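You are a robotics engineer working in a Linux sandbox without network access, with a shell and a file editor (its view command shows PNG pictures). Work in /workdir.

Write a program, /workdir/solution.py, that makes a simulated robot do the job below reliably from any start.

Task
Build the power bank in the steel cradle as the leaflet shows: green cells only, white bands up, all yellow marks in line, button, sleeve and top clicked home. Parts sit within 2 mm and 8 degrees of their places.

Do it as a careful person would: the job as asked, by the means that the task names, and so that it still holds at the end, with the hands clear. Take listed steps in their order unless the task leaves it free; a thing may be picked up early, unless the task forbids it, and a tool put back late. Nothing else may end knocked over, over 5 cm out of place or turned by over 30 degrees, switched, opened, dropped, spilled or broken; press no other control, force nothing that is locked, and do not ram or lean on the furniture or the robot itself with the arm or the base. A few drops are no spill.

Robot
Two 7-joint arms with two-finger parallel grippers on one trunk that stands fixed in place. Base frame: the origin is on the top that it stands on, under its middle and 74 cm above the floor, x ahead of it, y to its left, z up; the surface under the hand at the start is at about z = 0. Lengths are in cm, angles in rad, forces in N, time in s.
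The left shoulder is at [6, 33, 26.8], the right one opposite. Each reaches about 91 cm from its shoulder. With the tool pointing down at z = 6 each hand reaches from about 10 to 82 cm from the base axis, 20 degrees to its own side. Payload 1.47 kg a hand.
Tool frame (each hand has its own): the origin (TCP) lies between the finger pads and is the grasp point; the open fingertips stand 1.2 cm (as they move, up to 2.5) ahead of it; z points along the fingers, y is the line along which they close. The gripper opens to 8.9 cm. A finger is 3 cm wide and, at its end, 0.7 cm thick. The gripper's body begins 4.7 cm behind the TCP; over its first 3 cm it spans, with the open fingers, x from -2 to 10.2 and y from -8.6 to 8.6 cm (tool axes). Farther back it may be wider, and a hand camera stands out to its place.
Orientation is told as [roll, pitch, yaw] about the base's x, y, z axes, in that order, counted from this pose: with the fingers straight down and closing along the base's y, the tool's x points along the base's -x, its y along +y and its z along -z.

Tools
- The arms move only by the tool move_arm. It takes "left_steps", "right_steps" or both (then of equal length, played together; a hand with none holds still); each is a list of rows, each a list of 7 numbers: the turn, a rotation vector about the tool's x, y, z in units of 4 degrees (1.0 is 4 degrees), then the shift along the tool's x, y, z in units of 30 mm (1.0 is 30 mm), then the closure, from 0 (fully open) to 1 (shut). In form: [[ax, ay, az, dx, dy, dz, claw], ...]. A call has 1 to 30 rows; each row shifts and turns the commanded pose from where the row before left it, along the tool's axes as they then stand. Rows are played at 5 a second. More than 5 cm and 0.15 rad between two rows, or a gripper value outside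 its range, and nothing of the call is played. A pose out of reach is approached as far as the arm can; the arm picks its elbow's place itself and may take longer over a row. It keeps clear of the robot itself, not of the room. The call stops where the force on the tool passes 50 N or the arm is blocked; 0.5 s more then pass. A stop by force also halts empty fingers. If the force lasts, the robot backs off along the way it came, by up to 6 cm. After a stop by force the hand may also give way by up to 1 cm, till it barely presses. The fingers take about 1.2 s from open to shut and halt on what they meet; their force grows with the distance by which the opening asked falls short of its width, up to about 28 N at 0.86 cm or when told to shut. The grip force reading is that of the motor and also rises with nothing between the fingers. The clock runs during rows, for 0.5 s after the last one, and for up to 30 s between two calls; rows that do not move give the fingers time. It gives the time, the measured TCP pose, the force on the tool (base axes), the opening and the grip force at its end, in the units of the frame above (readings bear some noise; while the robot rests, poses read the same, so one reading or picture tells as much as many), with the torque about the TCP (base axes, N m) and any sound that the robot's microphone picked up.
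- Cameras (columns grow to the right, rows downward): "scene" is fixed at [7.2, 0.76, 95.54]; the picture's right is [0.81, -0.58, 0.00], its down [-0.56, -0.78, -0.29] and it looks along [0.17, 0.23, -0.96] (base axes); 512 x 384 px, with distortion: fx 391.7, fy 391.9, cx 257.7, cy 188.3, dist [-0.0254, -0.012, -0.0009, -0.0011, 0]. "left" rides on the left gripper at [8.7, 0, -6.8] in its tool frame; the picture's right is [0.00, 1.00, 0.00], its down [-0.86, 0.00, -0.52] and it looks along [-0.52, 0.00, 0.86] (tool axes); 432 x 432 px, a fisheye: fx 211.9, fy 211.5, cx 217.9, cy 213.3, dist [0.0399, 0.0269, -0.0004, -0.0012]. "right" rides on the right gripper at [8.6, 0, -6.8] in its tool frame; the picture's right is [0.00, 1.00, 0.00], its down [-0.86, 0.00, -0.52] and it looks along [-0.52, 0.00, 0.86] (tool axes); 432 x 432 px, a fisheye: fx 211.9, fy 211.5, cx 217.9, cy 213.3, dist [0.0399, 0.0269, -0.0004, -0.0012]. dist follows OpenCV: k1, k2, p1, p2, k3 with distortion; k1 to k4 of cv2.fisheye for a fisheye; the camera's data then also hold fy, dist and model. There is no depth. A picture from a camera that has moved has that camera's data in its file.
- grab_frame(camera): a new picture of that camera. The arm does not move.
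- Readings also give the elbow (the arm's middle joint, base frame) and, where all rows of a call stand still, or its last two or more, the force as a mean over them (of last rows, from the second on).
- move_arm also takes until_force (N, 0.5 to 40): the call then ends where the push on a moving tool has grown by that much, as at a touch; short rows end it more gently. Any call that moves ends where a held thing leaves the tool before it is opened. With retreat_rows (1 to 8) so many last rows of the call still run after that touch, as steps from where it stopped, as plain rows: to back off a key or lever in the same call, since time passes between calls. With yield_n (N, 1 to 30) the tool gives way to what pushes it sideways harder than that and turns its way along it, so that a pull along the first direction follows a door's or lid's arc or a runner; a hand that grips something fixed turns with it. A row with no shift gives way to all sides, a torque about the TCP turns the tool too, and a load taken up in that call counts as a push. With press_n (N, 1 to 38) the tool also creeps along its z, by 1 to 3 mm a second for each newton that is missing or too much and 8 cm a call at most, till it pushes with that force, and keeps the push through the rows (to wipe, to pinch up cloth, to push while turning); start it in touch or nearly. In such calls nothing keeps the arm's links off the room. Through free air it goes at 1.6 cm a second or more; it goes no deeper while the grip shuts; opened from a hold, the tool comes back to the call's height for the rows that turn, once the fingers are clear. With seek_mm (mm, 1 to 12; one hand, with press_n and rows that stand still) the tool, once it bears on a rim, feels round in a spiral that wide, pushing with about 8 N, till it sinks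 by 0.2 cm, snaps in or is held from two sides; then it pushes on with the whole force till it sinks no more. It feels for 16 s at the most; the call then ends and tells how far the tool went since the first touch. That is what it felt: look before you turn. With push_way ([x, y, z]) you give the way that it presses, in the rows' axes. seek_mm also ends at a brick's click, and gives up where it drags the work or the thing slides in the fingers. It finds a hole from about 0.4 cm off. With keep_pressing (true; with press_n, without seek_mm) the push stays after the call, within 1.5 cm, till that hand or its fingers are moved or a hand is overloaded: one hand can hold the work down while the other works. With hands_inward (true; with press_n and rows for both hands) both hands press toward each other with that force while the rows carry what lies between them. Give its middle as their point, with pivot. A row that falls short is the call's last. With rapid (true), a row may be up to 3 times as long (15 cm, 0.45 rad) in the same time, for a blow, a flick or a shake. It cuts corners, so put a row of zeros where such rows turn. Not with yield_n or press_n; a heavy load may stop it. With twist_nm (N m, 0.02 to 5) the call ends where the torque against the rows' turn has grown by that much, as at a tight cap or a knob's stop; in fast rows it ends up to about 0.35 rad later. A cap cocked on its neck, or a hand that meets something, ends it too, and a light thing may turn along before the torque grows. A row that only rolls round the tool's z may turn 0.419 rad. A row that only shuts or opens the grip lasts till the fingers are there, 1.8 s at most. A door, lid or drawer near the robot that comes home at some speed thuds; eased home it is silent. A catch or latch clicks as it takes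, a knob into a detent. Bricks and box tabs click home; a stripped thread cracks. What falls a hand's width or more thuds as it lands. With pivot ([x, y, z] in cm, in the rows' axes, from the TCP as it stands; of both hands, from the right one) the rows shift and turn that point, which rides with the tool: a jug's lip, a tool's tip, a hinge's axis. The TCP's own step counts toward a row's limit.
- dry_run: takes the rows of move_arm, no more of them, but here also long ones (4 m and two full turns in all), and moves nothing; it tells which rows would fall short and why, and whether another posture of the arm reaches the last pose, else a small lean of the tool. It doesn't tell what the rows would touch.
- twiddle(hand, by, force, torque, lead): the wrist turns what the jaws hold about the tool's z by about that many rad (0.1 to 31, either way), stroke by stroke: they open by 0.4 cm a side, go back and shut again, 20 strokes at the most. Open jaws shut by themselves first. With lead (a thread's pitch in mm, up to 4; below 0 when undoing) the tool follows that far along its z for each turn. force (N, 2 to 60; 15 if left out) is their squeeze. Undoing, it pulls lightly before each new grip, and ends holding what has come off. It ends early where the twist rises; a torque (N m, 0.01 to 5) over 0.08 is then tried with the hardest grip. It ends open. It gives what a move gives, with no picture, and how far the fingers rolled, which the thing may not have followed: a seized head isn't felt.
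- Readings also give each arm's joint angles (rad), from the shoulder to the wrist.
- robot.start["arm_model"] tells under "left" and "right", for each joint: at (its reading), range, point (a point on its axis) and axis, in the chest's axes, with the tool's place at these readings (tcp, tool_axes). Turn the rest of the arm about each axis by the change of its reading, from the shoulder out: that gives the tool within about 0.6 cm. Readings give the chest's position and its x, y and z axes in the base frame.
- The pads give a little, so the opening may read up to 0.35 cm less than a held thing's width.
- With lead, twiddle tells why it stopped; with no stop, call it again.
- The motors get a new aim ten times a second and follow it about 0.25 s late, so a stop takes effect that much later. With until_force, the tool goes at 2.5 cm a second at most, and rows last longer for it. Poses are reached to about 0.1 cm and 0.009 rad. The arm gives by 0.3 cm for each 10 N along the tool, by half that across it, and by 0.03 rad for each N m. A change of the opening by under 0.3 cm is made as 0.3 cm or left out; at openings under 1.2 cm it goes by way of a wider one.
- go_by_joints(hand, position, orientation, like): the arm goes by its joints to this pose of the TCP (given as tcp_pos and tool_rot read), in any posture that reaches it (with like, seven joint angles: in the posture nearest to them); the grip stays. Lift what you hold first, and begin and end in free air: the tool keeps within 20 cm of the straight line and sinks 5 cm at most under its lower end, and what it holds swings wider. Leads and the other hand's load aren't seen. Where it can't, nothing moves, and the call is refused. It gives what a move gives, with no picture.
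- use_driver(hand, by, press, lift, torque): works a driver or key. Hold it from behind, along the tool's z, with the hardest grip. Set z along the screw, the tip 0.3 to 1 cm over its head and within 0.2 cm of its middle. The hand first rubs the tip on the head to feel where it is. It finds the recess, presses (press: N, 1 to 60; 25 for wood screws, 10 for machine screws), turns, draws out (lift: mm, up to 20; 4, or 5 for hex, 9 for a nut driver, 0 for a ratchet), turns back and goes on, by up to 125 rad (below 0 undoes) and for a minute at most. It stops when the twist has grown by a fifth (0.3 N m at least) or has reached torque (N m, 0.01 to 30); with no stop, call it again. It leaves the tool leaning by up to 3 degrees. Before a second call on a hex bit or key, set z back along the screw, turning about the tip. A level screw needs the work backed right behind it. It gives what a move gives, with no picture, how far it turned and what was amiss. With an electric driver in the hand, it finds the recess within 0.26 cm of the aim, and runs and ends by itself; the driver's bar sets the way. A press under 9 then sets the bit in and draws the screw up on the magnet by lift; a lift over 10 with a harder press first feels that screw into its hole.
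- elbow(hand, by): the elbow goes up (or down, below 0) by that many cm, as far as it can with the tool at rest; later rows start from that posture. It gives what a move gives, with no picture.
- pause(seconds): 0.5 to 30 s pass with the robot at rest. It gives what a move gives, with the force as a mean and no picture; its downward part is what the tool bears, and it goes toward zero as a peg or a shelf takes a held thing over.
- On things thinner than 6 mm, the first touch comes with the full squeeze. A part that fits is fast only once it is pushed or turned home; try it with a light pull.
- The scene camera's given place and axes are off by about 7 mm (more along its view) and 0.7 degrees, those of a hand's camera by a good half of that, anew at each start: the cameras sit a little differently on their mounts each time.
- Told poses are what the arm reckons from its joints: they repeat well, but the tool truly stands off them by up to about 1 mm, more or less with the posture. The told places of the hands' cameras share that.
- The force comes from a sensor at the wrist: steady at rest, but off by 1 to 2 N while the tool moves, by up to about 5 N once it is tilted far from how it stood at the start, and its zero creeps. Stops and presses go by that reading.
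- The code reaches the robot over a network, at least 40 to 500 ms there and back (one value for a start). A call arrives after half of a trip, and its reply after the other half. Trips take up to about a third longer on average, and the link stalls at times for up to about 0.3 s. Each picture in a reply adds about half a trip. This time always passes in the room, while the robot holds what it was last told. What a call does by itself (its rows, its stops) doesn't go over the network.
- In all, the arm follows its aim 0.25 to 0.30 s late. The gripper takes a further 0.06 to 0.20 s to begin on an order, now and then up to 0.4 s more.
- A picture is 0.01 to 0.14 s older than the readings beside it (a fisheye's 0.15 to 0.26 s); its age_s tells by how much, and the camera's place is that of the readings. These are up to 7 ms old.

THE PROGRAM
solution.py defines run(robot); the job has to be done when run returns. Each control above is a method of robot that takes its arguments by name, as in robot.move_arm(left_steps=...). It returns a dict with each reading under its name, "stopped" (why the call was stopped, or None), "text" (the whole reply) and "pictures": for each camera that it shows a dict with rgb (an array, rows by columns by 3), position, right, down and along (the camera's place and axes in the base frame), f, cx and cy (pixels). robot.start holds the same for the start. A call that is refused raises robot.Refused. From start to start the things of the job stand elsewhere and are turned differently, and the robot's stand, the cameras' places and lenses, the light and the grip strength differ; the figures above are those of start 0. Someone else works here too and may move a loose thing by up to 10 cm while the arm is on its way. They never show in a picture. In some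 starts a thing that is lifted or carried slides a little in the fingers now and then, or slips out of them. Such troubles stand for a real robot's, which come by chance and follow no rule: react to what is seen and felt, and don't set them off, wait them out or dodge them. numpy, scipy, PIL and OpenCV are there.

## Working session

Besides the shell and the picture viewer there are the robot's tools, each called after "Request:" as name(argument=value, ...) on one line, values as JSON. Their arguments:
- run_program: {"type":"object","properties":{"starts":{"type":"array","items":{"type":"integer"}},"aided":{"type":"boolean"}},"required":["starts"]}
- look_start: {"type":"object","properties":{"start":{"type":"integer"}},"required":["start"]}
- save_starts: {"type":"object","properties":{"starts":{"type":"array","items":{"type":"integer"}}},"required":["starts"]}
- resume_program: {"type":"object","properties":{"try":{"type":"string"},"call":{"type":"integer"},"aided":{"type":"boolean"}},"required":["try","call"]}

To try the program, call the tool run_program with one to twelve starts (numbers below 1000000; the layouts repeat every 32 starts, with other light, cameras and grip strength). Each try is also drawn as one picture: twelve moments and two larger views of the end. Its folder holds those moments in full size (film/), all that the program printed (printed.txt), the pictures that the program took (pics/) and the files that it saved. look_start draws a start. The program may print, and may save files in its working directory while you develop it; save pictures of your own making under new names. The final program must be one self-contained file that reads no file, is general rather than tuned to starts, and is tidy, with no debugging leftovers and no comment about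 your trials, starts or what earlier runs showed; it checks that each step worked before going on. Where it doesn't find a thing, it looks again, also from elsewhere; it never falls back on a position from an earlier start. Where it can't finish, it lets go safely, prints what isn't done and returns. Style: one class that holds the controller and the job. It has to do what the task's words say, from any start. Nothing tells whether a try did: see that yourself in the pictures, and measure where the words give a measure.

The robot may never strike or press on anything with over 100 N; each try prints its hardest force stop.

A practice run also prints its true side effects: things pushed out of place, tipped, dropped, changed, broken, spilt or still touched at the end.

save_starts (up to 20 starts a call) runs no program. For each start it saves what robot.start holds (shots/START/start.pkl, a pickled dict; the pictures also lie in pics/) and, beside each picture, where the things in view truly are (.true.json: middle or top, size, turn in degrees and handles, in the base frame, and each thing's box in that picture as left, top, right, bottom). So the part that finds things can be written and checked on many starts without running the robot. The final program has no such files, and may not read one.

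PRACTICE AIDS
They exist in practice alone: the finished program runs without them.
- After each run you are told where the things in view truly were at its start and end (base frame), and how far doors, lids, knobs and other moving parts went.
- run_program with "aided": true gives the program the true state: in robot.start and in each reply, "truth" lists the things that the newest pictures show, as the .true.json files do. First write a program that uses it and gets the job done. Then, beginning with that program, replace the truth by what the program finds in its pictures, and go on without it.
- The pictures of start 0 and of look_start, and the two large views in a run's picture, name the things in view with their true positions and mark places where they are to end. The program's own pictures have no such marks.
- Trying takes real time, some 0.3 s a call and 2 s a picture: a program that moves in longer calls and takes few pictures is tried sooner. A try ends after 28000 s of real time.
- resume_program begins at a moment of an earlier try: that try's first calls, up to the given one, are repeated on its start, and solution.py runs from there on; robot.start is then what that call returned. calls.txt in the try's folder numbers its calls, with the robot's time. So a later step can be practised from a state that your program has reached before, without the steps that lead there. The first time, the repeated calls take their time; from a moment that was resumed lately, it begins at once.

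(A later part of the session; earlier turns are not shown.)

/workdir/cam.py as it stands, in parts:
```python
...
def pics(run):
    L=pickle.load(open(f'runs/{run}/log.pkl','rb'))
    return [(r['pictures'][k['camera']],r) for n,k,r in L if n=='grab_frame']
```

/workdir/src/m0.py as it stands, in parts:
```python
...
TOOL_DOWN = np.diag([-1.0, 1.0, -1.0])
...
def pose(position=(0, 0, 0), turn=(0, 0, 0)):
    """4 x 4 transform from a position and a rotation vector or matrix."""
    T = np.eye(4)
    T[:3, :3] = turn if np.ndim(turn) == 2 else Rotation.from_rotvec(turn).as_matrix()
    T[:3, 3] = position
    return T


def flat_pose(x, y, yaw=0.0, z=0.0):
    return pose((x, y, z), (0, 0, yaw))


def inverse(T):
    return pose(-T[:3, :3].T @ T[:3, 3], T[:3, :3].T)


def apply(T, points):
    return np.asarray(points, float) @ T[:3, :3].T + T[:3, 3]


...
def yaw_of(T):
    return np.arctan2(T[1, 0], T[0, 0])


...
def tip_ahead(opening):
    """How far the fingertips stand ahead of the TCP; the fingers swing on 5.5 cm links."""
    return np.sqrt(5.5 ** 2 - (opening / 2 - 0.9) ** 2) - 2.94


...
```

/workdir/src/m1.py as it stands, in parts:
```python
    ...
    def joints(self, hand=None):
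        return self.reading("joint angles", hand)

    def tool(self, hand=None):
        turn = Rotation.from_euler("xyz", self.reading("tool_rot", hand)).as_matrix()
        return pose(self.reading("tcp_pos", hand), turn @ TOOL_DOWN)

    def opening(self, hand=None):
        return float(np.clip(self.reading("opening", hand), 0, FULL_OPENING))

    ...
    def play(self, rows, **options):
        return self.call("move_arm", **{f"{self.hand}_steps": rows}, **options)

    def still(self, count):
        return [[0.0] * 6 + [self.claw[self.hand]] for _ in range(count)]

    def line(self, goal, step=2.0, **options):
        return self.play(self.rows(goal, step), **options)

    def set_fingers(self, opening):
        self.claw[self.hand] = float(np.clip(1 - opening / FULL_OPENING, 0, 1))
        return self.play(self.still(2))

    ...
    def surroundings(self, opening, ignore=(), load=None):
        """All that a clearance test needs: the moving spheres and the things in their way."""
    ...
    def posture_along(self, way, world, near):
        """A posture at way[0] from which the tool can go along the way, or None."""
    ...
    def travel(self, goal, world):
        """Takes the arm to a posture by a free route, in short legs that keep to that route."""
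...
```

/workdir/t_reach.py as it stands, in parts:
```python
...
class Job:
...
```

```bash
cd /workdir && cat t_reach.py mk_test.py x2.py cam.py lay.py
```

```text
import pickle,time,json,sys
from lay import things
src=open('src/m0.py').read()+'''
SELF_GAP=1.0
JOINT_WEIGHTS=np.array([1,1,1,1,.7,.7,.35])
class Job:
    def __init__(self,robot):
        self.robot=robot; self.state=dict(robot.start); self.hand='left'; self.claw={'left':0.,'right':0.}
        self.arms={h:self.read_arm(h) for h in ('left','right')}; self.random=np.random.default_rng(0)
    def furniture(self):
        B=[((-35,0,50),(5,150,150)),((0,42,50),(150,5,150)),((18,-3.5,1.1),(2,10.8,1.1)),((18,.8,3.5),(.9,.9,3.5)),((54,13.5,4.7),(19.5,5.5,4.7)),((54,29.4,14),(21,7.8,14))]
        out=[(self.cradle@pose(c),np.array(h,float)) for c,h in B]
        out.append((self.cradle@pose((0,22.5,13.3),(-0.42,0,0)),np.array([21,.6,14.6])))
        return out
    def boxes_of(self,t): return [(t.pose@pose((0,0,t.size[2]/2)),np.array(t.size)/2)]
'''+open('src/m1.py').read()
exec(src)
np.set_printoptions(precision=2,suppress=True,linewidth=200)
def cradle_of(s):
    T=things(s)
    for t in T:
        if t['name']=='steel cradle': return flat_pose(*t['centre'][:2],np.radians(t['yaw']))
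    m=[t for t in T if t['name']=='bench meter'][0]
    return flat_pose(*m['centre'][:2],np.radians(m['yaw']))@flat_pose(-40.5,-13.5)
if __name__=='__main__':
  L=pickle.load(open('runs/004_start0/log.pkl','rb'))
  j=Job(Record(start=L[0][2])); j.cradle=cradle_of(0); j.things=[]
  for n,k,r in L[:0]:
    j.state.update(r); w=j.surroundings(8.88); q=j.joints()
    t=time.time(); Q=j.postures_for(j.tool()); t=time.time()-t
    print(r['left_tcp_pos'],j.arm_room(q[None],w),len(Q),np.abs(Q-q).max(1).min(),np.abs(j.tools_at(Q)-j.tool()).max(),t)
  names={'black cell shell':(5,1.6),'green cell':(1.8,5.2),'white contact cap':(4.5,.15),'blue charge board':(2.7,.5),'orange button':(1.2,.15),'teal sleeve':(5,3.4),'black top cap':(5,.15)}
  for s in range(15,32):
    d=pickle.load(open(f'shots/{s}/start.pkl','rb')); j=Job(Record(start=d)); j.cradle=cradle_of(s)
    j.state['right_joint angles']=[0.602,-0.553,-0.134,2.224,-0.068,1.466,-2.646]; j.state['right_tcp_pos']=[35,-20,34]
    j.things=[Record(name=t['name'],size=t['size'],pose=flat_pose(*t['centre'][:2],np.radians(t['yaw'])),id=i) for i,t in enumerate(things(s)) if t['name'] in names]
    for t in j.things: t.__class__
    allth=list(j.things); out=[]; t0=time.time()
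    cr=Record(id=-1,name='cr',size=(9.6,9.6,2.4),pose=j.cradle); 
    order=sorted(allth,key=lambda t:list(names).index(t.name))
    for n,t in enumerate(order):
        j.things=[cr]+order[n+1:]; wd,z=names[t.name]; w=j.surroundings(wd+1.2); res=None
        yaws=np.arange(0,360,30) if wd<2 else (0,180) if wd<3 else (0,90,180,270)
        for lean in (0,15,-15,30,-30,40,-40):
            for y in yaws:
                G=t.pose@flat_pose(0,0,np.radians(y+90),z+1.5*abs(np.sin(np.radians(lean))))@pose(turn=TOOL_DOWN)@pose(turn=(0,np.radians(lean),0))@pose((0,0,-tip_ahead(wd)))
                r=j.posture_along([G@pose((0,0,-h)) for h in (7,5,3,1.5,0)],w,j.joints())
                if r and (res is None or r.cost<res[2]): res=(lean,int(y),round(float(r.cost),1),round(float(r.room),1))
            if res: break
        if res is None or res[0] or res[2]>3.5: out.append((t.name,t.pose[:2,3].tolist(),res))
    j.things=[cr]; w=j.surroundings(5)
    pl=[j.posture_along([j.cradle@flat_pose(0,0,y*np.pi/2,z)@pose(turn=TOOL_DOWN) for z in (18,15,12,9,6)],w,j.joints()) for y in range(4)]
    print(s,j.cradle[:2,3],[p and (round(float(p.cost),1),round(float(p.room),1)) for p in pl],out,round(time.time()-t0,1))
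import sys,re
t=open('t_reach.py').read()
mid=t[t.index("'''\nSELF_GAP")+3:t.index("'''+open('src/m1.py')")]
open('solution.py','w').write(open('src/m0.py').read()+mid+open('src/m1.py').read()+open(sys.argv[1]).read())

def run(robot):
    import pickle
    global SELF_GAP
    SELF_GAP=3.3
    np.set_printoptions(precision=2,suppress=True,linewidth=200)
    j=Job(robot); pics=[]
    tr=robot.start['truth']
    mk=lambda t:Record(name=t['name'],size=t['size'],pose=flat_pose(*t['centre'][:2],np.radians(t['yaw'])))
    N=['black cell shell','green cell','white contact cap','blue charge board','orange button','teal sleeve','black top cap']
    parts=sorted([mk(t) for t in tr if t['name'] in N],key=lambda t:N.index(t.name))
    j.cradle=flat_pose(56.29,31.38,np.radians(-135))
    cr=Record(name='cr',size=(9.6,9.6,2.4),pose=j.cradle); st=Record(name='st',size=(5,5,2.4),pose=j.cradle)
    j.things=parts+[cr,st]
    def extra(r): return [l for l in r['text'].split('\n') if not l.startswith(('left_','right_','t:','chest','left joints'))]
    def show(tag,r): print(tag,'t',r['t'],'pos',apply(inverse(j.cradle),r['left_tcp_pos']),'F',r['left_ft_force'],'op',r['left_opening'],r['left_grip_force'],extra(r))
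    def snap(tag):
        r=j.call('grab_frame',camera='left'); pics.append((tag,r['pictures']['left'],j.tool(),j.opening(),r['truth'])); return r['truth']
    def settle(G):
        for i in range(3):
            j.line(G); e=j.tool()[:3,3]-G[:3,3]; a=turn_between(G,j.tool())
            print('   settle',e,a*100)
            if np.abs(e).max()<0.03 and np.abs(a).max()<0.003: break
    spec={N[0]:(5,(0,0),1.6,[0,90,180,270],1.6),N[1]:(1.8,(0,0),5.2,range(0,360,30),2),N[2]:(4.5,(0,0),.15,[0,90,180,270],8),N[3]:(2.7,(-.36,.93),.6,[90,270],9),
          N[4]:(1.2,(0,0),.15,range(0,360,30),9.6),N[5]:(5,(0,0),3.4,[0,90,180,270],4.4),N[6]:(5,(0,0),.15,[0,90,180,270],9.2)}
    slots=[(1.05,1.05),(-1.05,-1.05),(1.05,-1.05),(-1.05,1.05)]; nc=0
    for t in parts:
        wd,c,tz,yaws,z0=spec[t.name]; op=wd+1.4; best=None
        off=1.0 if t.name==N[4] else 0
        local=lambda y:flat_pose(*c,np.radians(y),tz)@pose(turn=TOOL_DOWN)@pose((off,0,-tip_ahead(wd)))
        w=j.surroundings(op,[t])
        for y in yaws:
            G=t.pose@local(y); r=j.posture_along([G@pose((0,0,-h)) for h in (7,5,3,1.5,0)],w,j.joints())
            if r and (best is None or r.cost<best[0].cost): best=(r,y,G)
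        r,y,G=best; print('==',t.name,y)
        j.set_fingers(op); j.travel(r.posture,j.surroundings(op)); snap(t.name+' pre')
        j.line(G@pose((0,0,-1))); settle(G); show('close',j.set_fingers(0)); snap(t.name+' grip')
        show('lift',j.line(G@pose((0,0,-7)))); snap(t.name+' lift')
        j.things=[x for x in j.things if x is not t]
        if t.name==N[1]: P=j.cradle@flat_pose(*slots[nc],0,z0)@local(135 if nc<2 else 45); nc+=1
        elif t.name==N[4]: P=j.cradle@flat_pose(0,-.7,0,z0)@local(90)
        else: P=j.cradle@flat_pose(0,0,0,z0)@local(y)
        load=np.array([[0,0,tip_ahead(wd)+tz-2,2.5]]); w=j.surroundings(wd,load=load)
        h0=8.5 if t.name in (N[1],N[5]) else 4
        H=P@pose((0,0,-h0)); r=j.posture_along([H],w,j.joints())
        j.travel(r.posture,w); snap(t.name+' hover')
        h1={N[0]:1.2,N[1]:3.5,N[5]:6.3}.get(t.name,1.5)
        if t.name==N[1] and nc>2: h1=7
        settle(P@pose((0,0,-h1))); snap(t.name+' low')
        end=P@pose((0,0,1.0 if not(t.name==N[1] and nc>2) else -1.6))
        r=j.line(end,0.15,until_force=5); show('down',r); print('   part z',apply(inverse(j.cradle),j.tool()[:3,3])[2]-tip_ahead(wd)-tz)
        if t.name in N[4:]:
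            for f in (6,12,18,24,30):
                r=j.play(j.still(6),press_n=f); show('press %d'%f,r); print('   part z',apply(inverse(j.cradle),j.tool()[:3,3])[2]-tip_ahead(wd)-tz)
                if 'click' in r['text']: break
        snap(t.name+' down')
        show('open',j.set_fingers(wd+0.8)); j.line(j.tool()@pose((0,0,-6)))
        for x in snap(t.name+' done'):
            if x['name']==t.name and np.hypot(*(np.array(x['centre'][:2])-j.cradle[:2,3]))<6: print('   TRUE',apply(inverse(j.cradle),x['centre']),x['yaw'],x['tilt'],x['foot_top_z'])
        st.size=(5,5,z0+t.size[2])
    pickle.dump(pics,open('pics.pkl','wb')); print('\n'*1500)
import numpy as np, cv2, pickle, json
def project(c,P):
    P=np.asarray(P,float); d=P-np.asarray(c['position'])
    x=d@np.asarray(c['right']);y=d@np.asarray(c['down']);z=d@np.asarray(c['along'])
    k=c['dist']
    if c['model']=='fisheye':
        r=np.hypot(x,y)+1e-12; th=np.arctan2(r,z); t2=th*th
        s=th*(1+t2*(k[0]+t2*(k[1]+t2*(k[2]+t2*k[3]))))/r
        return np.stack([c['f']*x*s+c['cx'],c['fy']*y*s+c['cy']],-1)
    x=x/z;y=y/z;r2=x*x+y*y;g=1+r2*(k[0]+r2*(k[1]+r2*k[4]))
    return np.stack([c['f']*(x*g+2*k[2]*x*y+k[3]*(r2+2*x*x))+c['cx'],c['fy']*(y*g+k[2]*(r2+2*y*y)+2*k[3]*x*y)+c['cy']],-1)
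def ortho(c,o,u,v,nu,nv,res):
    a=(np.arange(nu)-(nu-1)/2)*res;b=(np.arange(nv)-(nv-1)/2)*res
    P=np.asarray(o,float)+a[None,:,None]*np.asarray(u,float)+b[:,None,None]*np.asarray(v,float)
    uv=project(c,P).astype(np.float32)
    return cv2.remap(c['rgb'],uv[...,0],uv[...,1],cv2.INTER_CUBIC)
def pics(run):
    L=pickle.load(open(f'runs/{run}/log.pkl','rb'))
    return [(r['pictures'][k['camera']],r) for n,k,r in L if n=='grab_frame']
import json,pickle,numpy as np,cv2
def things(s):
    th={}
    for c in ('scene','left','right'):
        for t in json.load(open(f'/workdir/shots/{s}/pics/000_{c}.true.json'))['things']:
            th[(t['name'],tuple(t['centre']))]=t
    return [th[k] for k in sorted(th)]
if __name__=='__main__':
  col={'black cell shell':(0,0,0),'black top cap':(90,90,90),'blue charge board':(255,0,0),'green cell':(0,180,0),'orange button':(0,120,255),'steel cradle':(160,140,140),'teal sleeve':(150,150,0),'white contact cap':(200,200,255),'wooden cell stand':(40,80,140),'rusty cell':(0,0,150)}
  ims=[]
  for s in range(32):
    im=np.full((400,400,3),255,np.uint8)
    P=lambda x,y:(int((70-y)*4),int((90-x)*4))
    T=[t for t in things(s) if 'size' in t]
    names=[t['name'] for t in T]
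    for t in T:
        a=np.radians(t.get('yaw',0));R=np.array([[np.cos(a),-np.sin(a)],[np.sin(a),np.cos(a)]])
        h=np.array(t['size'][:2])/2
        pts=[P(*(np.array(t['centre'][:2])+R@(h*k))) for k in ((1,1),(1,-1),(-1,-1),(-1,1))]
        if t['name'] in col: cv2.fillPoly(im,[np.array(pts)],col[t['name']])
        else: cv2.polylines(im,[np.array(pts)],True,(200,0,200))
    cv2.circle(im,P(6,33),int(6.3*4),(0,0,255),1);cv2.circle(im,P(6,-33),int(6.3*4),(0,0,255),1);cv2.circle(im,P(0,0),20,(0,0,0),1)
    d=pickle.load(open(f'shots/{s}/start.pkl','rb'))
    cv2.drawMarker(im,P(*d['left_tcp_pos'][:2]),(0,0,255));cv2.drawMarker(im,P(*d['right_tcp_pos'][:2]),(255,0,0))
    cv2.putText(im,str(s),(5,25),0,1,(0,0,0),2); cv2.rectangle(im,(0,0),(399,399),(0,0,0))
    ims.append(im)
    cr=[t for t in T if t['name']=='steel cradle']; lf=[t for t in T if 'leaflet' in t['name']]
    print(s,[(t['centre'],t.get('yaw')) for t in cr+lf],names.count('green cell'),[n for n in col if n not in names],[ (t['name'],t['tilt']) for t in T if t['name'] in col and t.get('tilt',0)!=0], [(t['centre'],t.get('yaw')) for t in T if 'rusty' in t['name']])
  for k in range(2):
    m=np.vstack([np.hstack(ims[i:i+4]) for i in range(16*k,16*k+16,4)])
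    cv2.imwrite(f'v/lay{k}.png',m)
```

View /workdir/v/lay0.png

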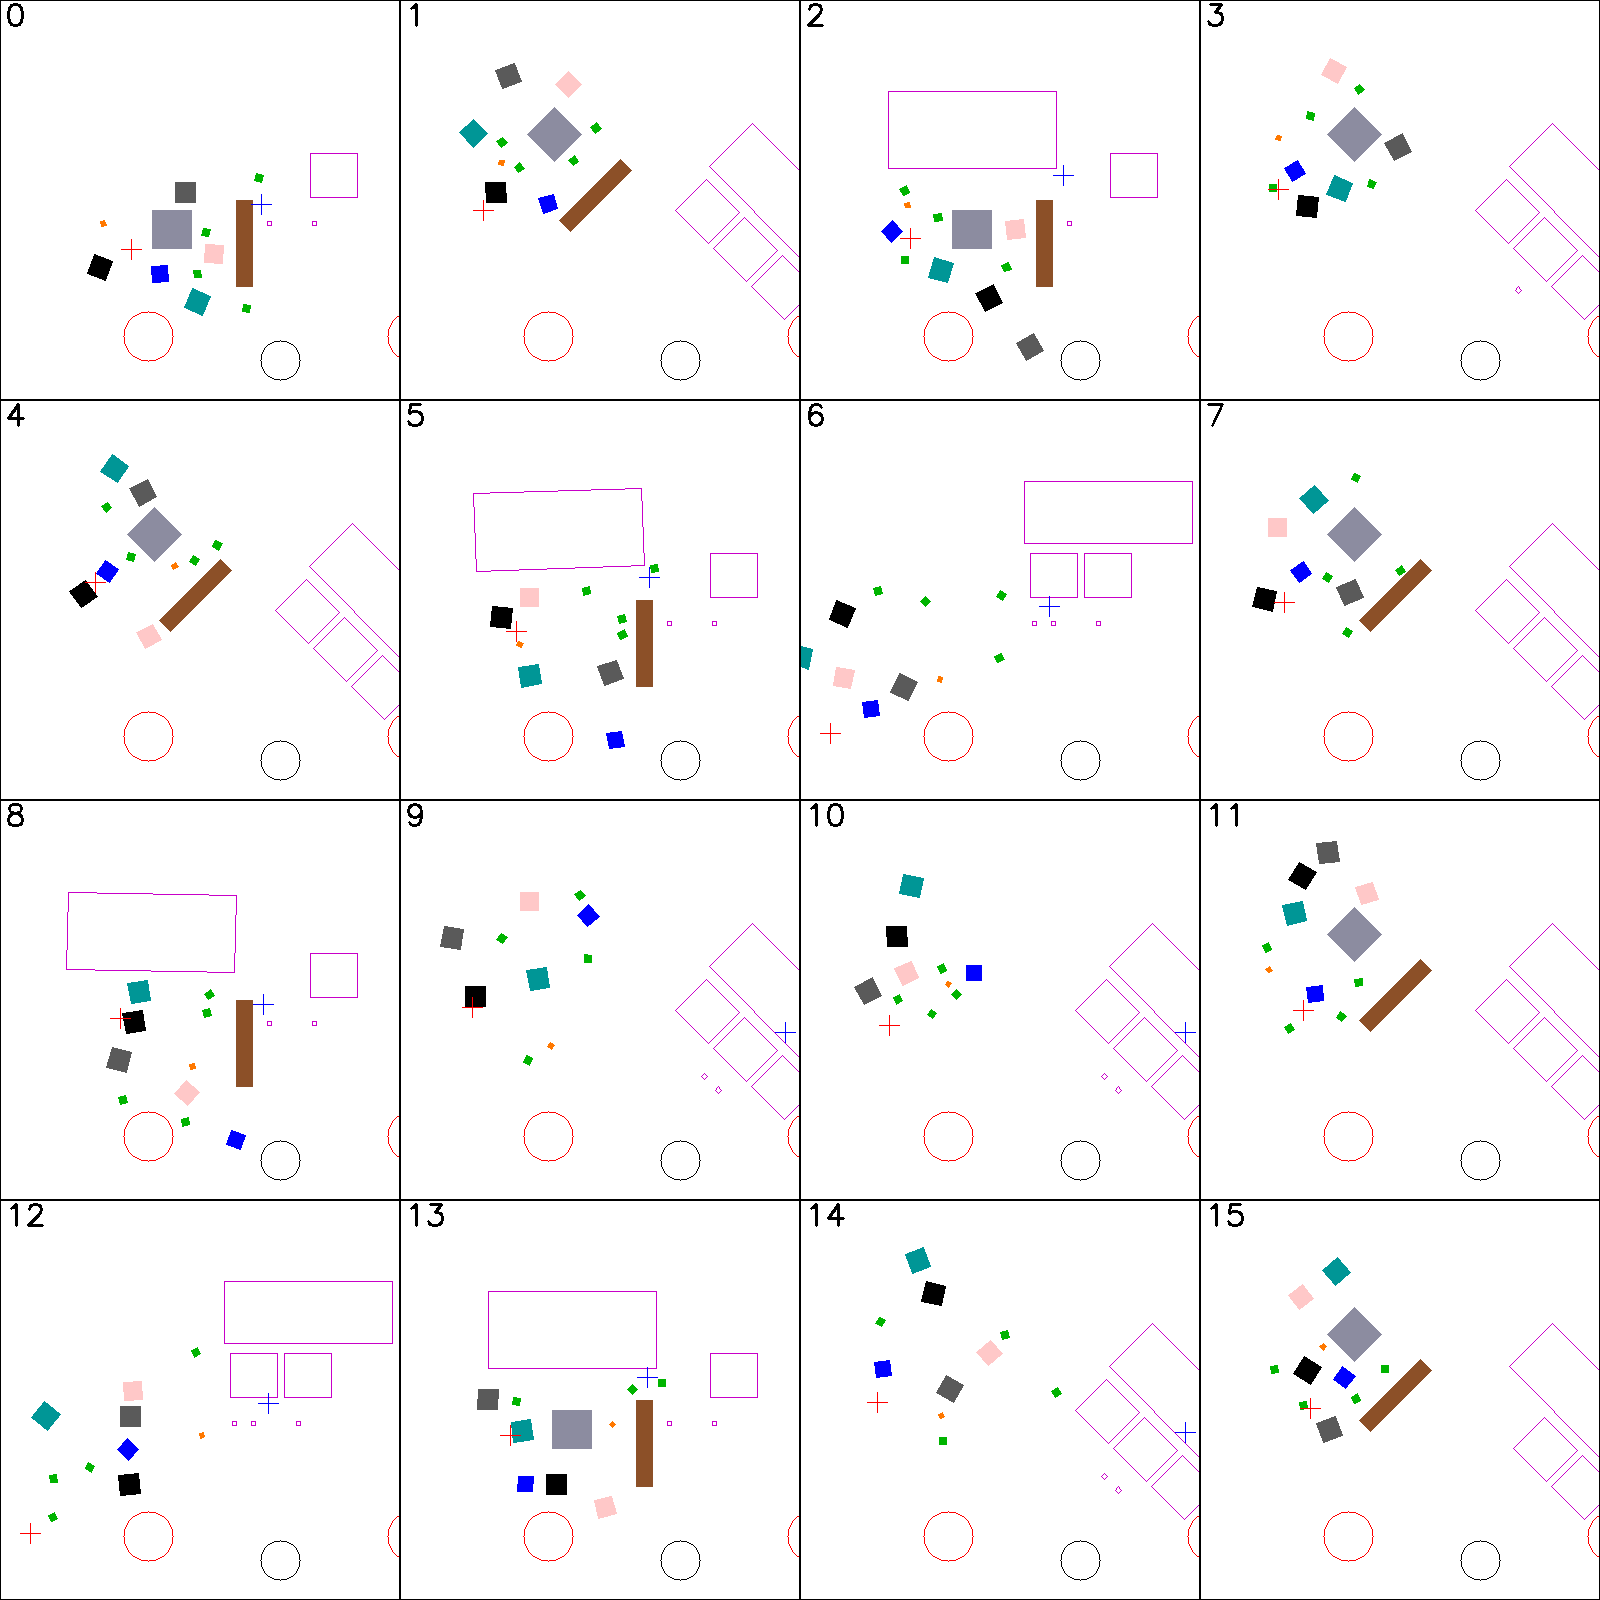

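View /workdir/v/lay1.png

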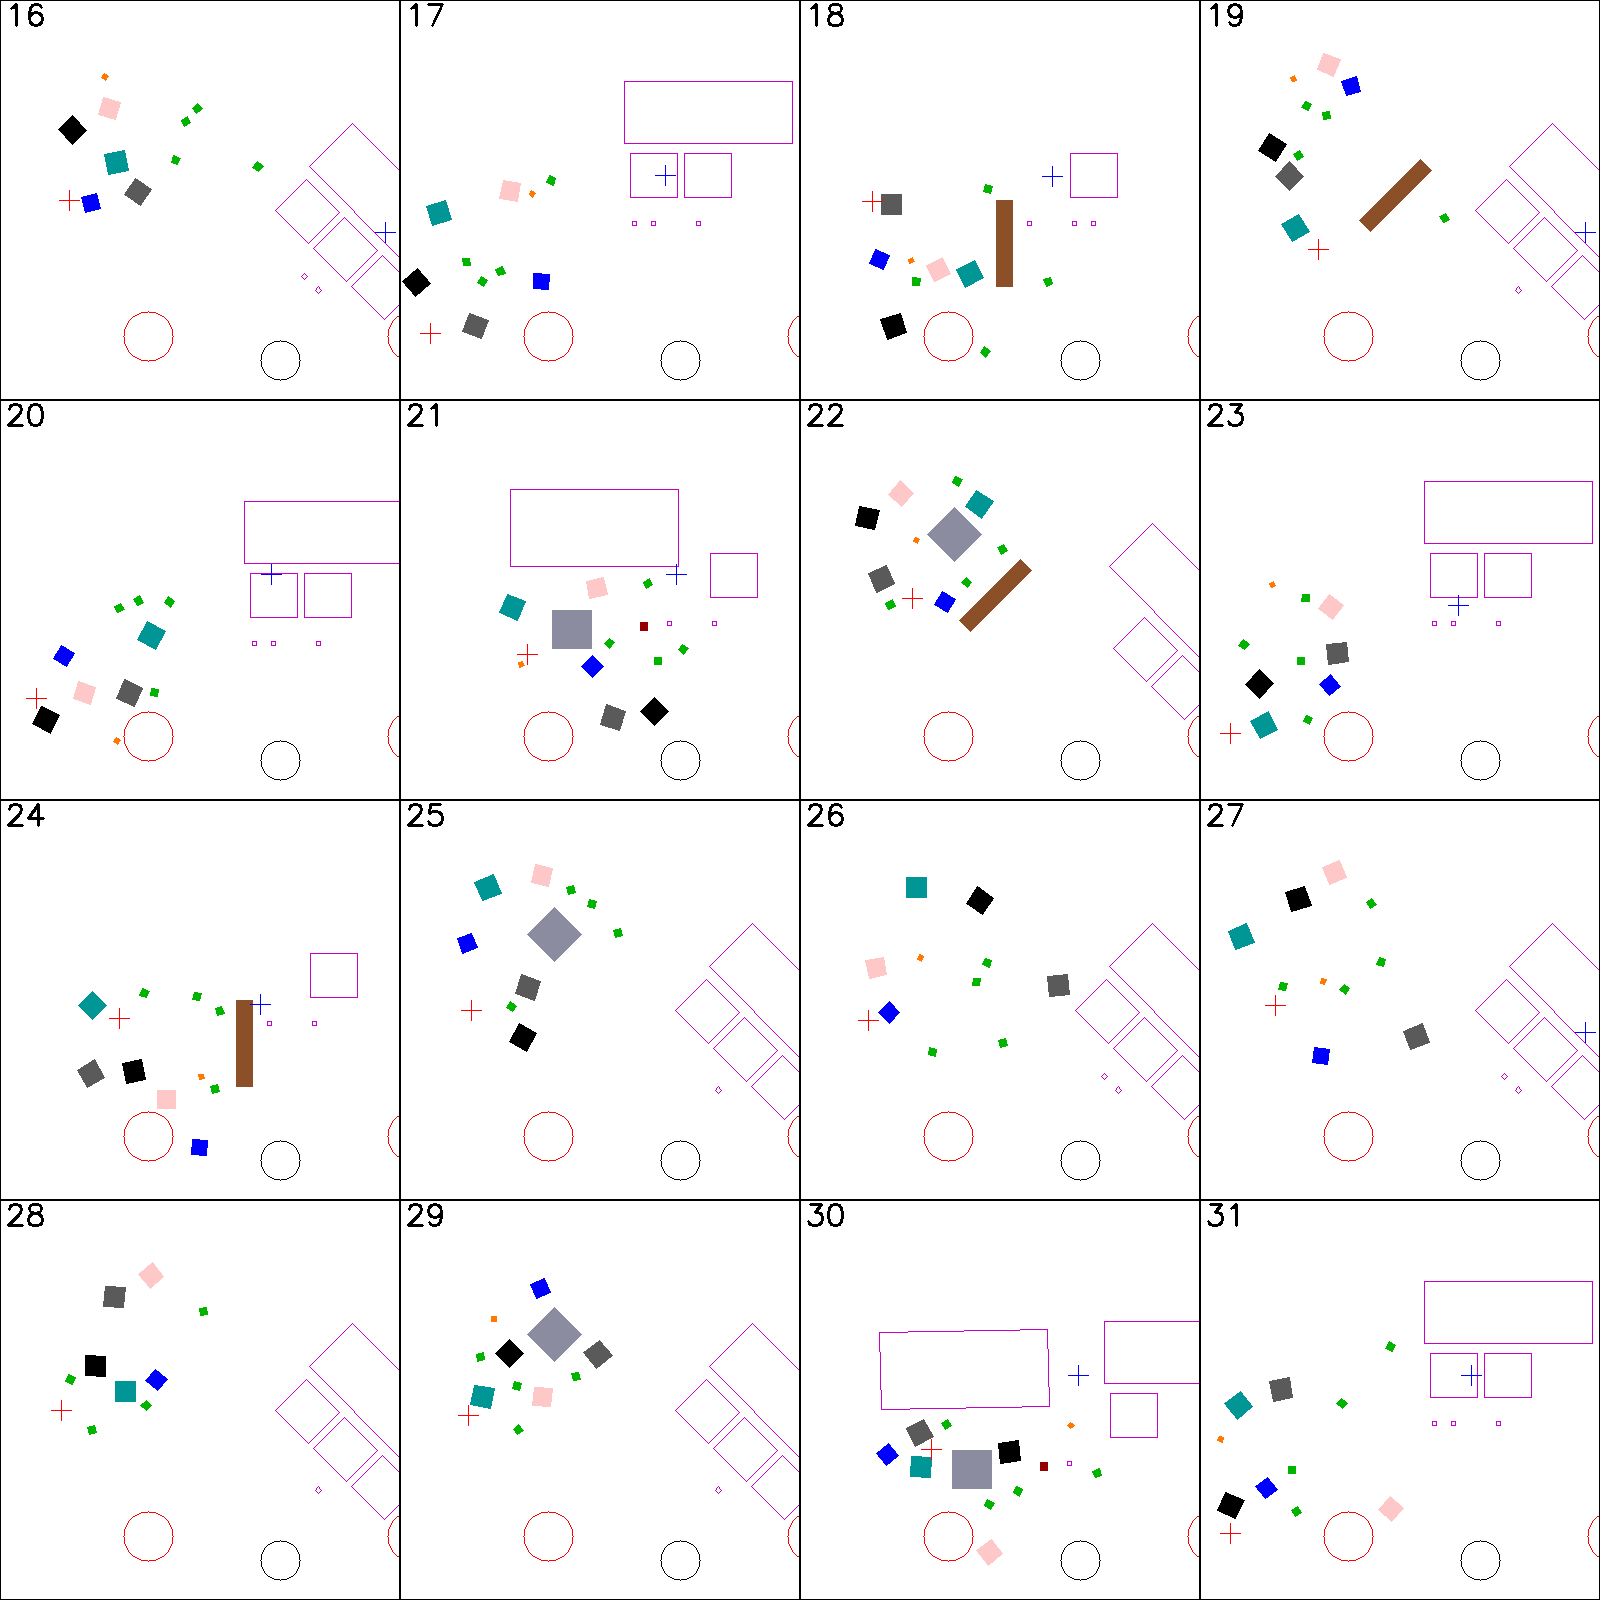

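View /workdir/v/a.png

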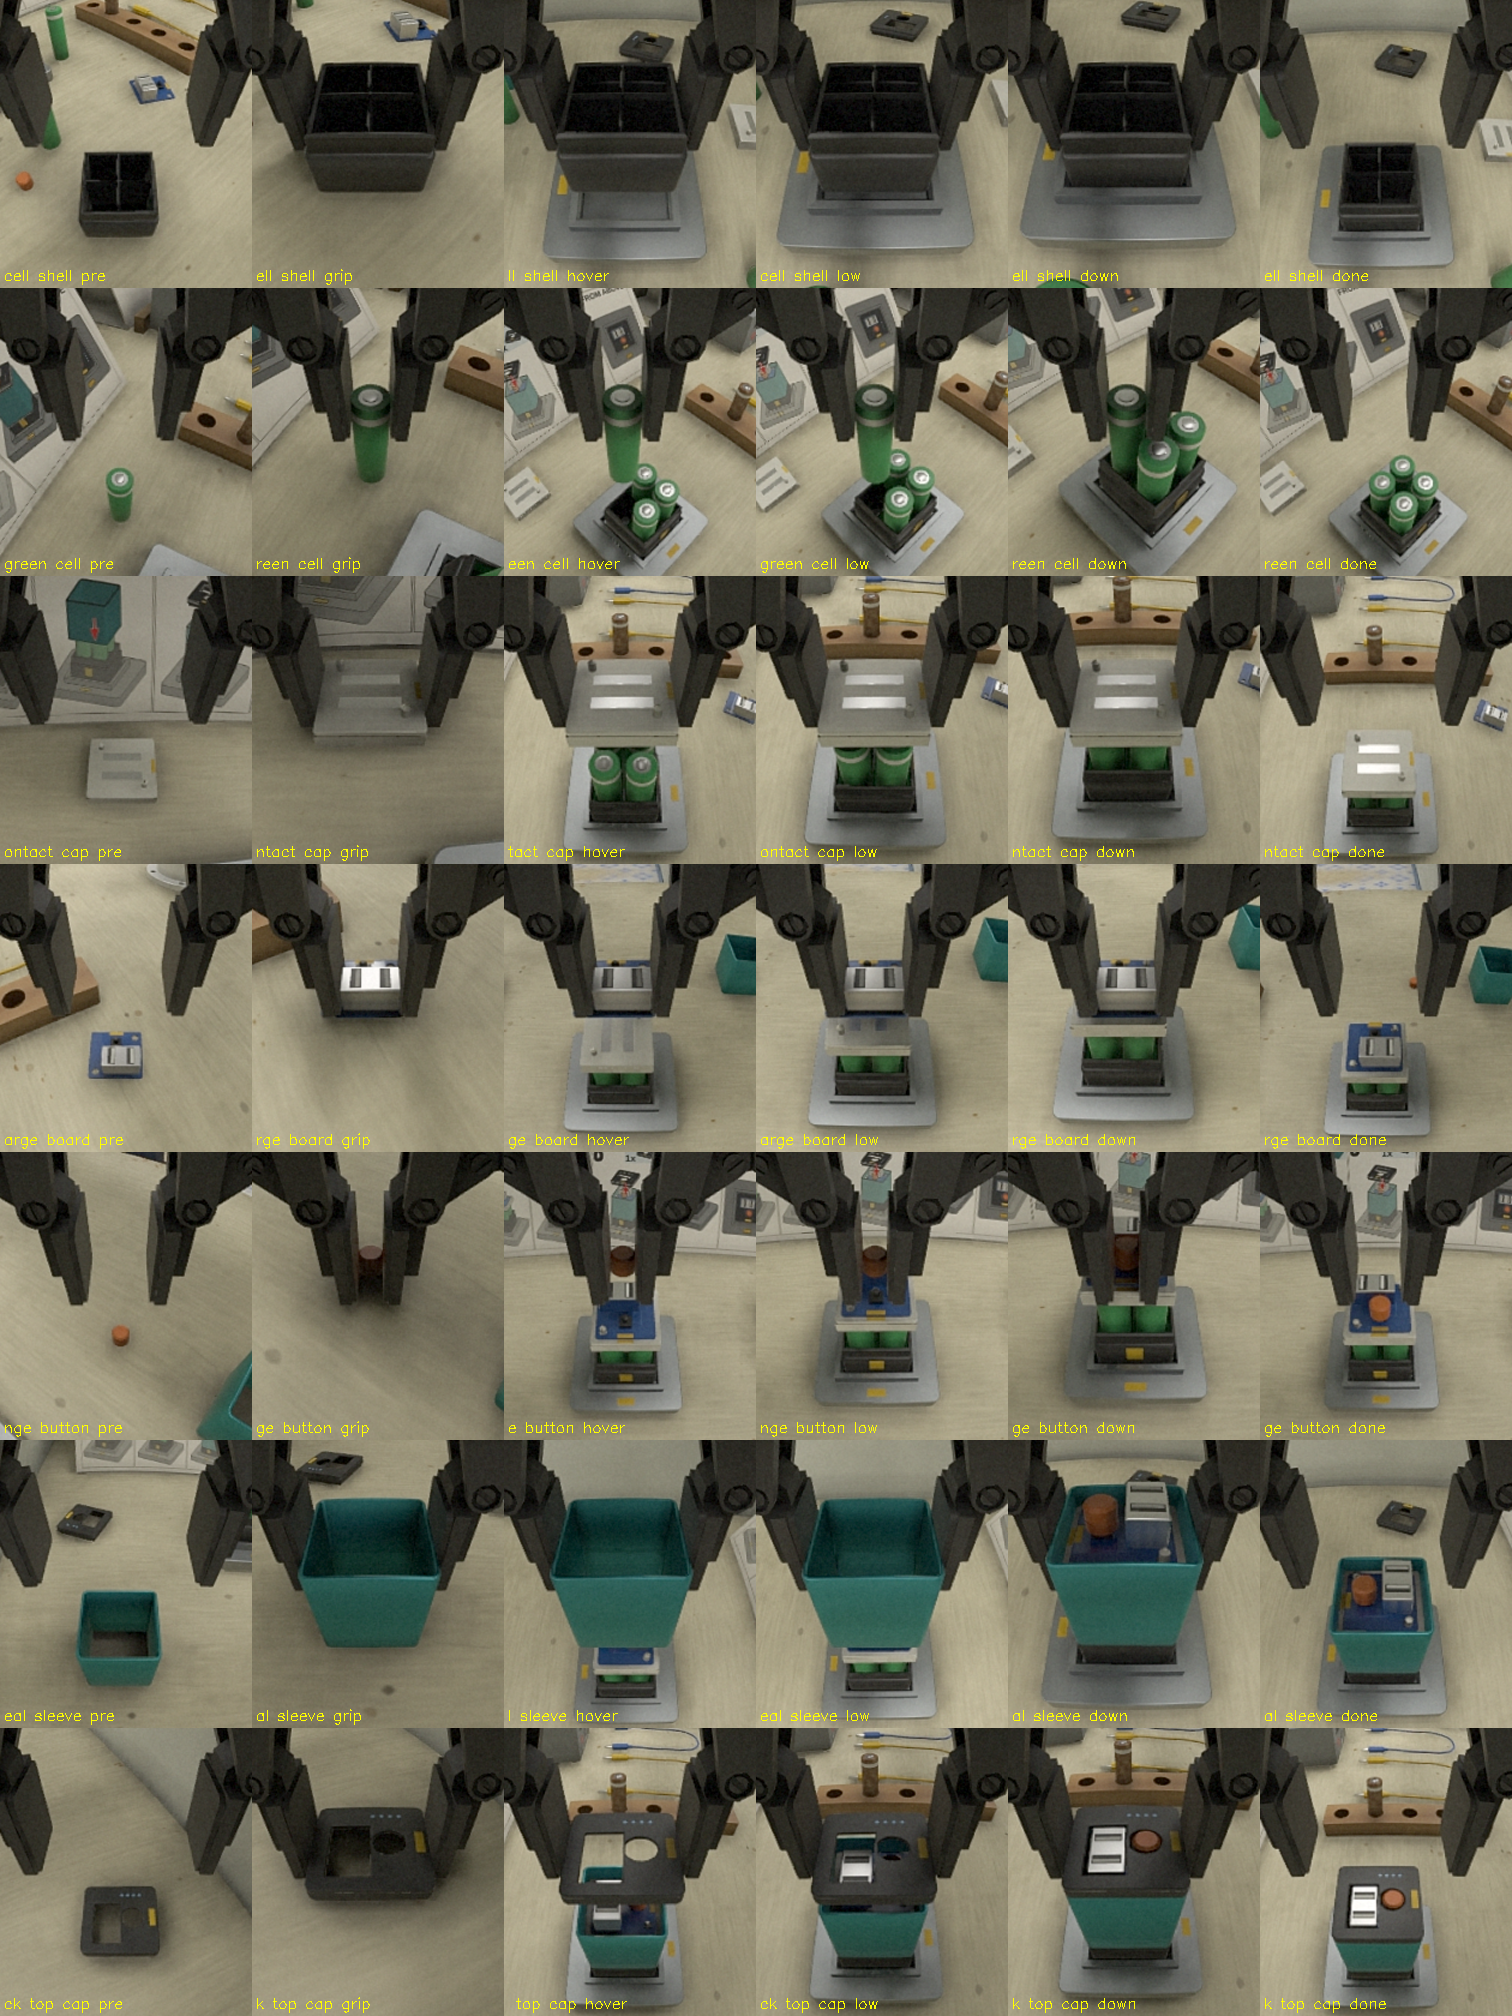

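```bash
cd /workdir && python3 -c "
import json
d=json.load(open('shots/1/pics/000_left.true.json'))
print(d.keys())
for t in d['things'][:4]: print(t)
print(json.load(open('shots/1/pics/000_left.json')))
"; grep -n "TRUE\|==" runs/008_start1/printed.txt | head -30; ls runs/008_start1; head -c 1500 runs/008_start1/calls.txt
cat > x3.py <<'EOF'

def run(robot):
    import pickle
    global SELF_GAP
    SELF_GAP=3.3
    np.set_printoptions(precision=2,suppress=True,linewidth=200)
    j=Job(robot); pics=[]
    try: work(robot,j,pics)
    except Exception as e:
        import traceback; print(traceback.format_exc())
    pickle.dump(pics,open('pics.pkl','wb')); print('\n'*1500)
def work(robot,j,pics):
    N=['black cell shell','green cell','white contact cap','blue charge board','orange button','teal sleeve','black top cap']
    j.cradle=flat_pose(56.29,31.38,np.radians(-135))
    cr=Record(name='cr',size=(9.6,9.6,2.4),pose=j.cradle); st=Record(name='st',size=(5,5,2.4),pose=j.cradle)
    parts=[]; held=[None]
    def ingest(r,tag):
        for t in r.get('truth',[]):
            if t['name'] not in N: continue
            c=np.array(t['centre'])
            if c[2]>t['size'][2]/2+0.3 and t['tilt']<20: continue
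            if np.hypot(*(c[:2]-j.cradle[:2,3]))<4: continue
            same=[p for p in parts if p.name==t['name']]
            P=flat_pose(*c[:2],np.radians(t['yaw']))
            d=[np.hypot(*(p.pose[:2,3]-c[:2])) for p in same]
            if d and (min(d)<1.5 or t['name']!=N[1]):
                p=same[int(np.argmin(d))]
                if min(d)>0.4 or t['tilt']>5: print('  !! CHANGED',tag,r['t'],t['name'],p.pose[:2,3],np.degrees(yaw_of(p.pose)),'->',c,t['yaw'],t['tilt'],'tcp',j.tool()[:3,3])
                p.pose=P; p.tilt=t['tilt']; p.seen=r['t']
            else:
                if tag!='survey': print('  !! NEW',tag,r['t'],t['name'],c,t['yaw'],t['tilt'],'tcp',j.tool()[:3,3])
                parts.append(Record(name=t['name'],size=t['size'],pose=P,tilt=t['tilt'],seen=r['t']))
        j.things=[p for p in parts if p is not held[0]]+[cr,st]
    base=j.call; tag=['survey']
    def call(control,**a):
        r=base(control,**a); ingest(r,tag[0])
        ex=[l for l in r['text'].split('\n') if not l.startswith(('left_','right_','t:','chest','left joints','truth','picture'))]
        if control!='grab_frame':
            s=''
            if held[0] is not None:
                for t in r.get('truth',[]):
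                    if t['name']==held[0].name and np.linalg.norm(np.array(t['centre'])-j.tool()[:3,3])<7:
                        s+=' | '+str(apply(inverse(j.tool()),t['centre']))+' tilt %s'%t['tilt']
            if held[0] is not None or r['stopped']: print('    ',tag[0],control,'t',r['t'],'pos',apply(inverse(j.cradle),r['left_tcp_pos']),'F',r['left_ft_force'],'op',r['left_opening'],r['left_grip_force'],s,[e[:150] for e in ex])
        return r
    j.call=call
    ingest(robot.start,'survey')
    def snap(name):
        r=j.call('grab_frame',camera='left'); pics.append((name,r['pictures']['left'],j.tool(),j.opening(),r['truth'],j.joints())); return r['truth']
    for x,y,yaw in ((-4,-12,90),(-10,-4,45),(-8,4,0),(6,-12,135),(12,0,180),(4,-22,70)):
        w=j.surroundings(8.88)
        r=j.posture_along([j.cradle@flat_pose(x,y,np.radians(yaw),19)@pose(turn=TOOL_DOWN)],w,j.joints())
        if r: j.travel(r.posture,w); snap('survey')
    home=j.joints()
    spec={N[0]:(5,(0,0),1.6,[0,90,180,270],1.6),N[1]:(1.8,(0,0),5.2,range(0,360,30),1.9),N[2]:(4.5,(0,0),.15,[0,90,180,270],7.7),N[3]:(2.7,(-.36,.93),.6,[90,270],8.65),
          N[4]:(1.2,(0,0),.15,range(0,360,30),9.2),N[5]:(5,(0,0),3.4,[0,90,180,270],4.2),N[6]:(5,(0,0),.15,[0,90,180,270],9.1)}
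    slots=[(1.05,1.05),(-1.05,-1.05),(1.05,-1.05),(-1.05,1.05)]; nc=0
    todo=[N[0]]+[N[1]]*4+N[2:]; tries=0
    while todo and tries<16:
        tries+=1; name=todo[0]; tag[0]='go'
        c_=[p for p in parts if p.name==name and p.tilt<10]
        if not c_: print('!! none upright',name); todo.pop(0); continue
        t=c_[0]
        wd,c,tz,yaws,z0=spec[name]; op=wd+1.4; best=None
        off=1.0 if name==N[4] else 0
        local=lambda y:flat_pose(*c,np.radians(y),tz)@pose(turn=TOOL_DOWN)@pose((off,0,-tip_ahead(wd)))
        w=j.surroundings(op,[t])
        for y in yaws:
            G=t.pose@local(y); r=j.posture_along([G@pose((0,0,-h)) for h in (7,5,3,1.5,0)],w,(j.joints()+home)/2)
            if r and (best is None or r.cost<best[0].cost): best=(r,y,G)
        if best is None: print('!! no grasp',name); todo.pop(0); continue
        r,y,G=best; print('==',name,y,t.pose[:2,3]); P0=t.pose.copy()
        j.set_fingers(op); j.travel(r.posture,j.surroundings(op)); snap(name+' pre')
        if np.abs(P0-t.pose).max()>0.3: continue
        if name==N[1] and t.seen<j.state['t']-1.5: print('!! cell gone'); parts[:]=[p for p in parts if p is not t]; continue
        tag[0]='descend'; j.line(G@pose((0,0,-3)))
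        if np.abs(P0-t.pose).max()>0.3: j.line(G@pose((0,0,-7))); continue
        j.line(G,until_force=5)
        tag[0]='close'; held[0]=t; j.set_fingers(0); snap(name+' grip')
        tag[0]='lift'; j.line(G@pose((0,0,-8)))
        def lost():
            if j.opening()<wd-0.5 or j.state['stopped'] and 'force' not in j.state['stopped']:
                j.call('pause',seconds=2); held[0]=None; parts[:]=[p for p in parts if p is not t]; j.set_fingers(8.8)
                for x in snap(name+' lost'):
                    if x['name']==name: print('!! LOST',apply(inverse(j.cradle),x['centre']),x['yaw'],x['tilt'])
                return True
        if lost(): continue
        if name==N[1]: P=j.cradle@flat_pose(*slots[nc],0,z0)@local(45)
        elif name==N[4]: P=j.cradle@flat_pose(0,-.7,0,z0)@local(90)
        else: P=j.cradle@flat_pose(0,0,0,z0)@local(y)
        load=np.array([[0,0,tip_ahead(wd)+tz-2,2.5]]); w=j.surroundings(wd,load=load)
        h0=8.5 if name in (N[1],N[5]) else 4
        H=P@pose((0,0,-h0)); r=j.posture_along([H],w,(j.joints()+home)/2)
        tag[0]='carry'
        try: j.travel(r.posture,w)
        except Setback as e: print('!!',e)
        if lost(): continue
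        snap(name+' hover'); tag[0]='place'
        h1={N[0]:1.2,N[1]:3.5 if nc<2 else 7,N[5]:6.3}.get(name,1.5)
        j.line(P@pose((0,0,-h1))); j.line(P@pose((0,0,-h1)))
        if lost(): continue
        r=j.line(P@pose((0,0,1.0 if not(name==N[1] and nc>1) else -1.6)),0.15,until_force=5)
        if name in N[4:]:
            for f in (8,14,20,26,30):
                tag[0]='press %d'%f; r=j.play(j.still(6),press_n=f)
                if 'snap' in r['text']: break
        snap(name+' down'); tag[0]='open'
        j.set_fingers(wd+0.8); held[0]=None; parts[:]=[p for p in parts if p is not t]; j.line(j.tool()@pose((0,0,-6)))
        for x in snap(name+' done'):
            if x['name']==name and np.hypot(*(np.array(x['centre'][:2])-j.cradle[:2,3]))<6: print('   TRUE',apply(inverse(j.cradle),x['centre']),x['yaw'],x['tilt'],x['foot_top_z'])
        st.size=(5,5,z0+t.size[2]); todo.pop(0); nc+=name==N[1]
EOF
python3 mk_test.py x3.py && python3 -c "import solution"
```

```text
dict_keys(['time_s', 'things'])
{'name': 'black cell shell', 'centre': [41.9, 46.0, 1.8], 'size': [5.0, 5.0, 3.6], 'yaw': 92.0, 'tilt': 0, 'foot_top_z': [0.0, 3.6], 'box': [186, 154, 217, 187]}
{'name': 'green cell', 'centre': [49.8, 26.6, 3.3], 'size': [1.8, 1.8, 6.5], 'yaw': 129.0, 'tilt': 0, 'foot_top_z': [0.0, 6.5], 'box': [97, 202, 119, 226]}
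{'name': 'green cell', 'centre': [54.4, 44.5, 3.3], 'size': [1.8, 1.8, 6.5], 'yaw': 40.0, 'tilt': 0, 'foot_top_z': [0.0, 6.5], 'box': [190, 221, 202, 247]}
{'name': 'green cell', 'centre': [48.1, 40.2, 3.3], 'size': [1.8, 1.8, 6.5], 'yaw': 129.0, 'tilt': 0, 'foot_top_z': [0.0, 6.5], 'box': [163, 194, 179, 219]}
{'position': [28.79, 49.02, 37.65], 'right': [0.0003, 1.0, 0.0003], 'down': [0.8553, -0.0005, 0.5181], 'along': [0.5181, 0.0001, -0.8553], 'f': 211.9, 'cx': 217.9, 'cy': 213.3, 'fy': 211.5, 'dist': [0.0399, 0.0269, -0.0004, -0.0012], 'model': 'fisheye', 'age_s': 0.238}
1:== black cell shell 180
13:   TRUE [ 0.05 -0.08  3.4 ] -135.0 0 [1.6, 5.2]
14:== green cell 300
26:   TRUE [1.18 0.91 5.2 ] 60.0 0 [1.9, 8.4]
27:== green cell 0
39:   TRUE [0.97 0.98 5.2 ] 60.0 0 [1.9, 8.4]
40:   TRUE [-1.15 -1.14  5.2 ] 1.0 0 [1.9, 8.4]
41:== green cell 270
53:   TRUE [1.04 1.05 5.2 ] 60.0 0 [1.9, 8.4]
54:   TRUE [-1.08 -1.07  5.2 ] 1.0 0 [1.9, 8.4]
55:   TRUE [ 1.11 -1.    5.2 ] 0.0 0 [1.9, 8.4]
56:== green cell 30
68:   TRUE [1.04 1.05 5.2 ] 59.0 0 [1.9, 8.4]
69:   TRUE [-1.08 -1.07  5.2 ] 0.0 0 [1.9, 8.4]
70:   TRUE [ 1.11 -1.    5.2 ] 0.0 0 [1.9, 8.4]
71:   TRUE [-0.94  1.05  5.2 ] -121.0 0 [1.9, 8.4]
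72:== white contact cap 0
84:   TRUE [-0.02 -0.01  8.5 ] -135.0 0 [7.7, 9.3]
85:== blue charge board 270
95:   TRUE [ 0.05 -0.08  9.5 ] -135.0 0 [8.7, 10.2]
96:== orange button 180
118:   TRUE [ 0.05 -0.78  9.8 ] 136.0 0 [9.2, 10.3]
119:== teal sleeve 180
141:   TRUE [-0.02 -0.01  6.9 ] -135.0 0 [4.2, 9.6]
142:== black top cap 0
163:   TRUE [-0.09  0.06  9.7 ] -135.0 0 [9.1, 10.3]
calls.txt
film
film.png
pics
pics.pkl
printed.txt
solution.py
1 2.3 s move_arm
2 4.5 s go_by_joints
3 4.6 s grab_frame
4 5.9 s move_arm
5 6.7 s move_arm
6 7.5 s move_arm
7 8.3 s move_arm
8 9.9 s move_arm
9 10.0 s grab_frame
10 11.4 s move_arm
11 11.5 s grab_frame
12 13.6 s go_by_joints
13 15.8 s go_by_joints
14 18.1 s go_by_joints
15 18.2 s grab_frame
16 19.2 s move_arm
17 20.0 s move_arm
18 20.8 s move_arm
19 20.9 s grab_frame
20 23.8 s move_arm
21 23.9 s grab_frame
22 25.1 s move_arm
23 26.5 s move_arm
24 26.6 s grab_frame
25 30.2 s move_arm
26 31.5 s go_by_joints
27 31.6 s grab_frame
28 32.8 s move_arm
29 33.6 s move_arm
30 34.4 s move_arm
31 35.2 s move_arm
32 36.8 s move_arm
33 36.9 s grab_frame
34 38.4 s move_arm
35 38.4 s grab_frame
36 40.5 s go_by_joints
37 40.6 s grab_frame
38 41.9 s move_arm
39 42.7 s move_arm
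40 43.5 s move_arm
41 43.5 s grab_frame
42 49.7 s move_arm
43 49.8 s grab_frame
44 51.0 s move_arm
45 52.4 s move_arm
46 52.5 s grab_frame
47 55.5 s move_arm
48 56.6 s go_by_joints
49 56.7 s grab_frame
50 57.9 s move_arm
51 58.8 s move_arm
52 59.6 s move_arm
53 60.4 s move_arm
54 61.8 s move_arm
55 61.9 s grab_frame
56 63.5 s move_arm
57 63.6 s grab_frame
58 64.8 s go_by_joints
59 66.9 s go_by_joints
60 66.9 s grab_frame
61 68.2 s move_arm
62 69.7 s move_arm
63 70.5 s move_arm
64 70.6 s grab_frame
65 76.2 s move_arm
66 76.3 s grab_frame
67 77.7 s move_arm
68 79.1 s move_arm
69 79.2 s grab_frame
70 82.5 s move_arm
71 84.1 s go_by_joints
72 84.2 s grab_frame
73 85.8 s move_arm
74 86.7 s move_arm
75 87.5 s move_arm
76 88.3 
```

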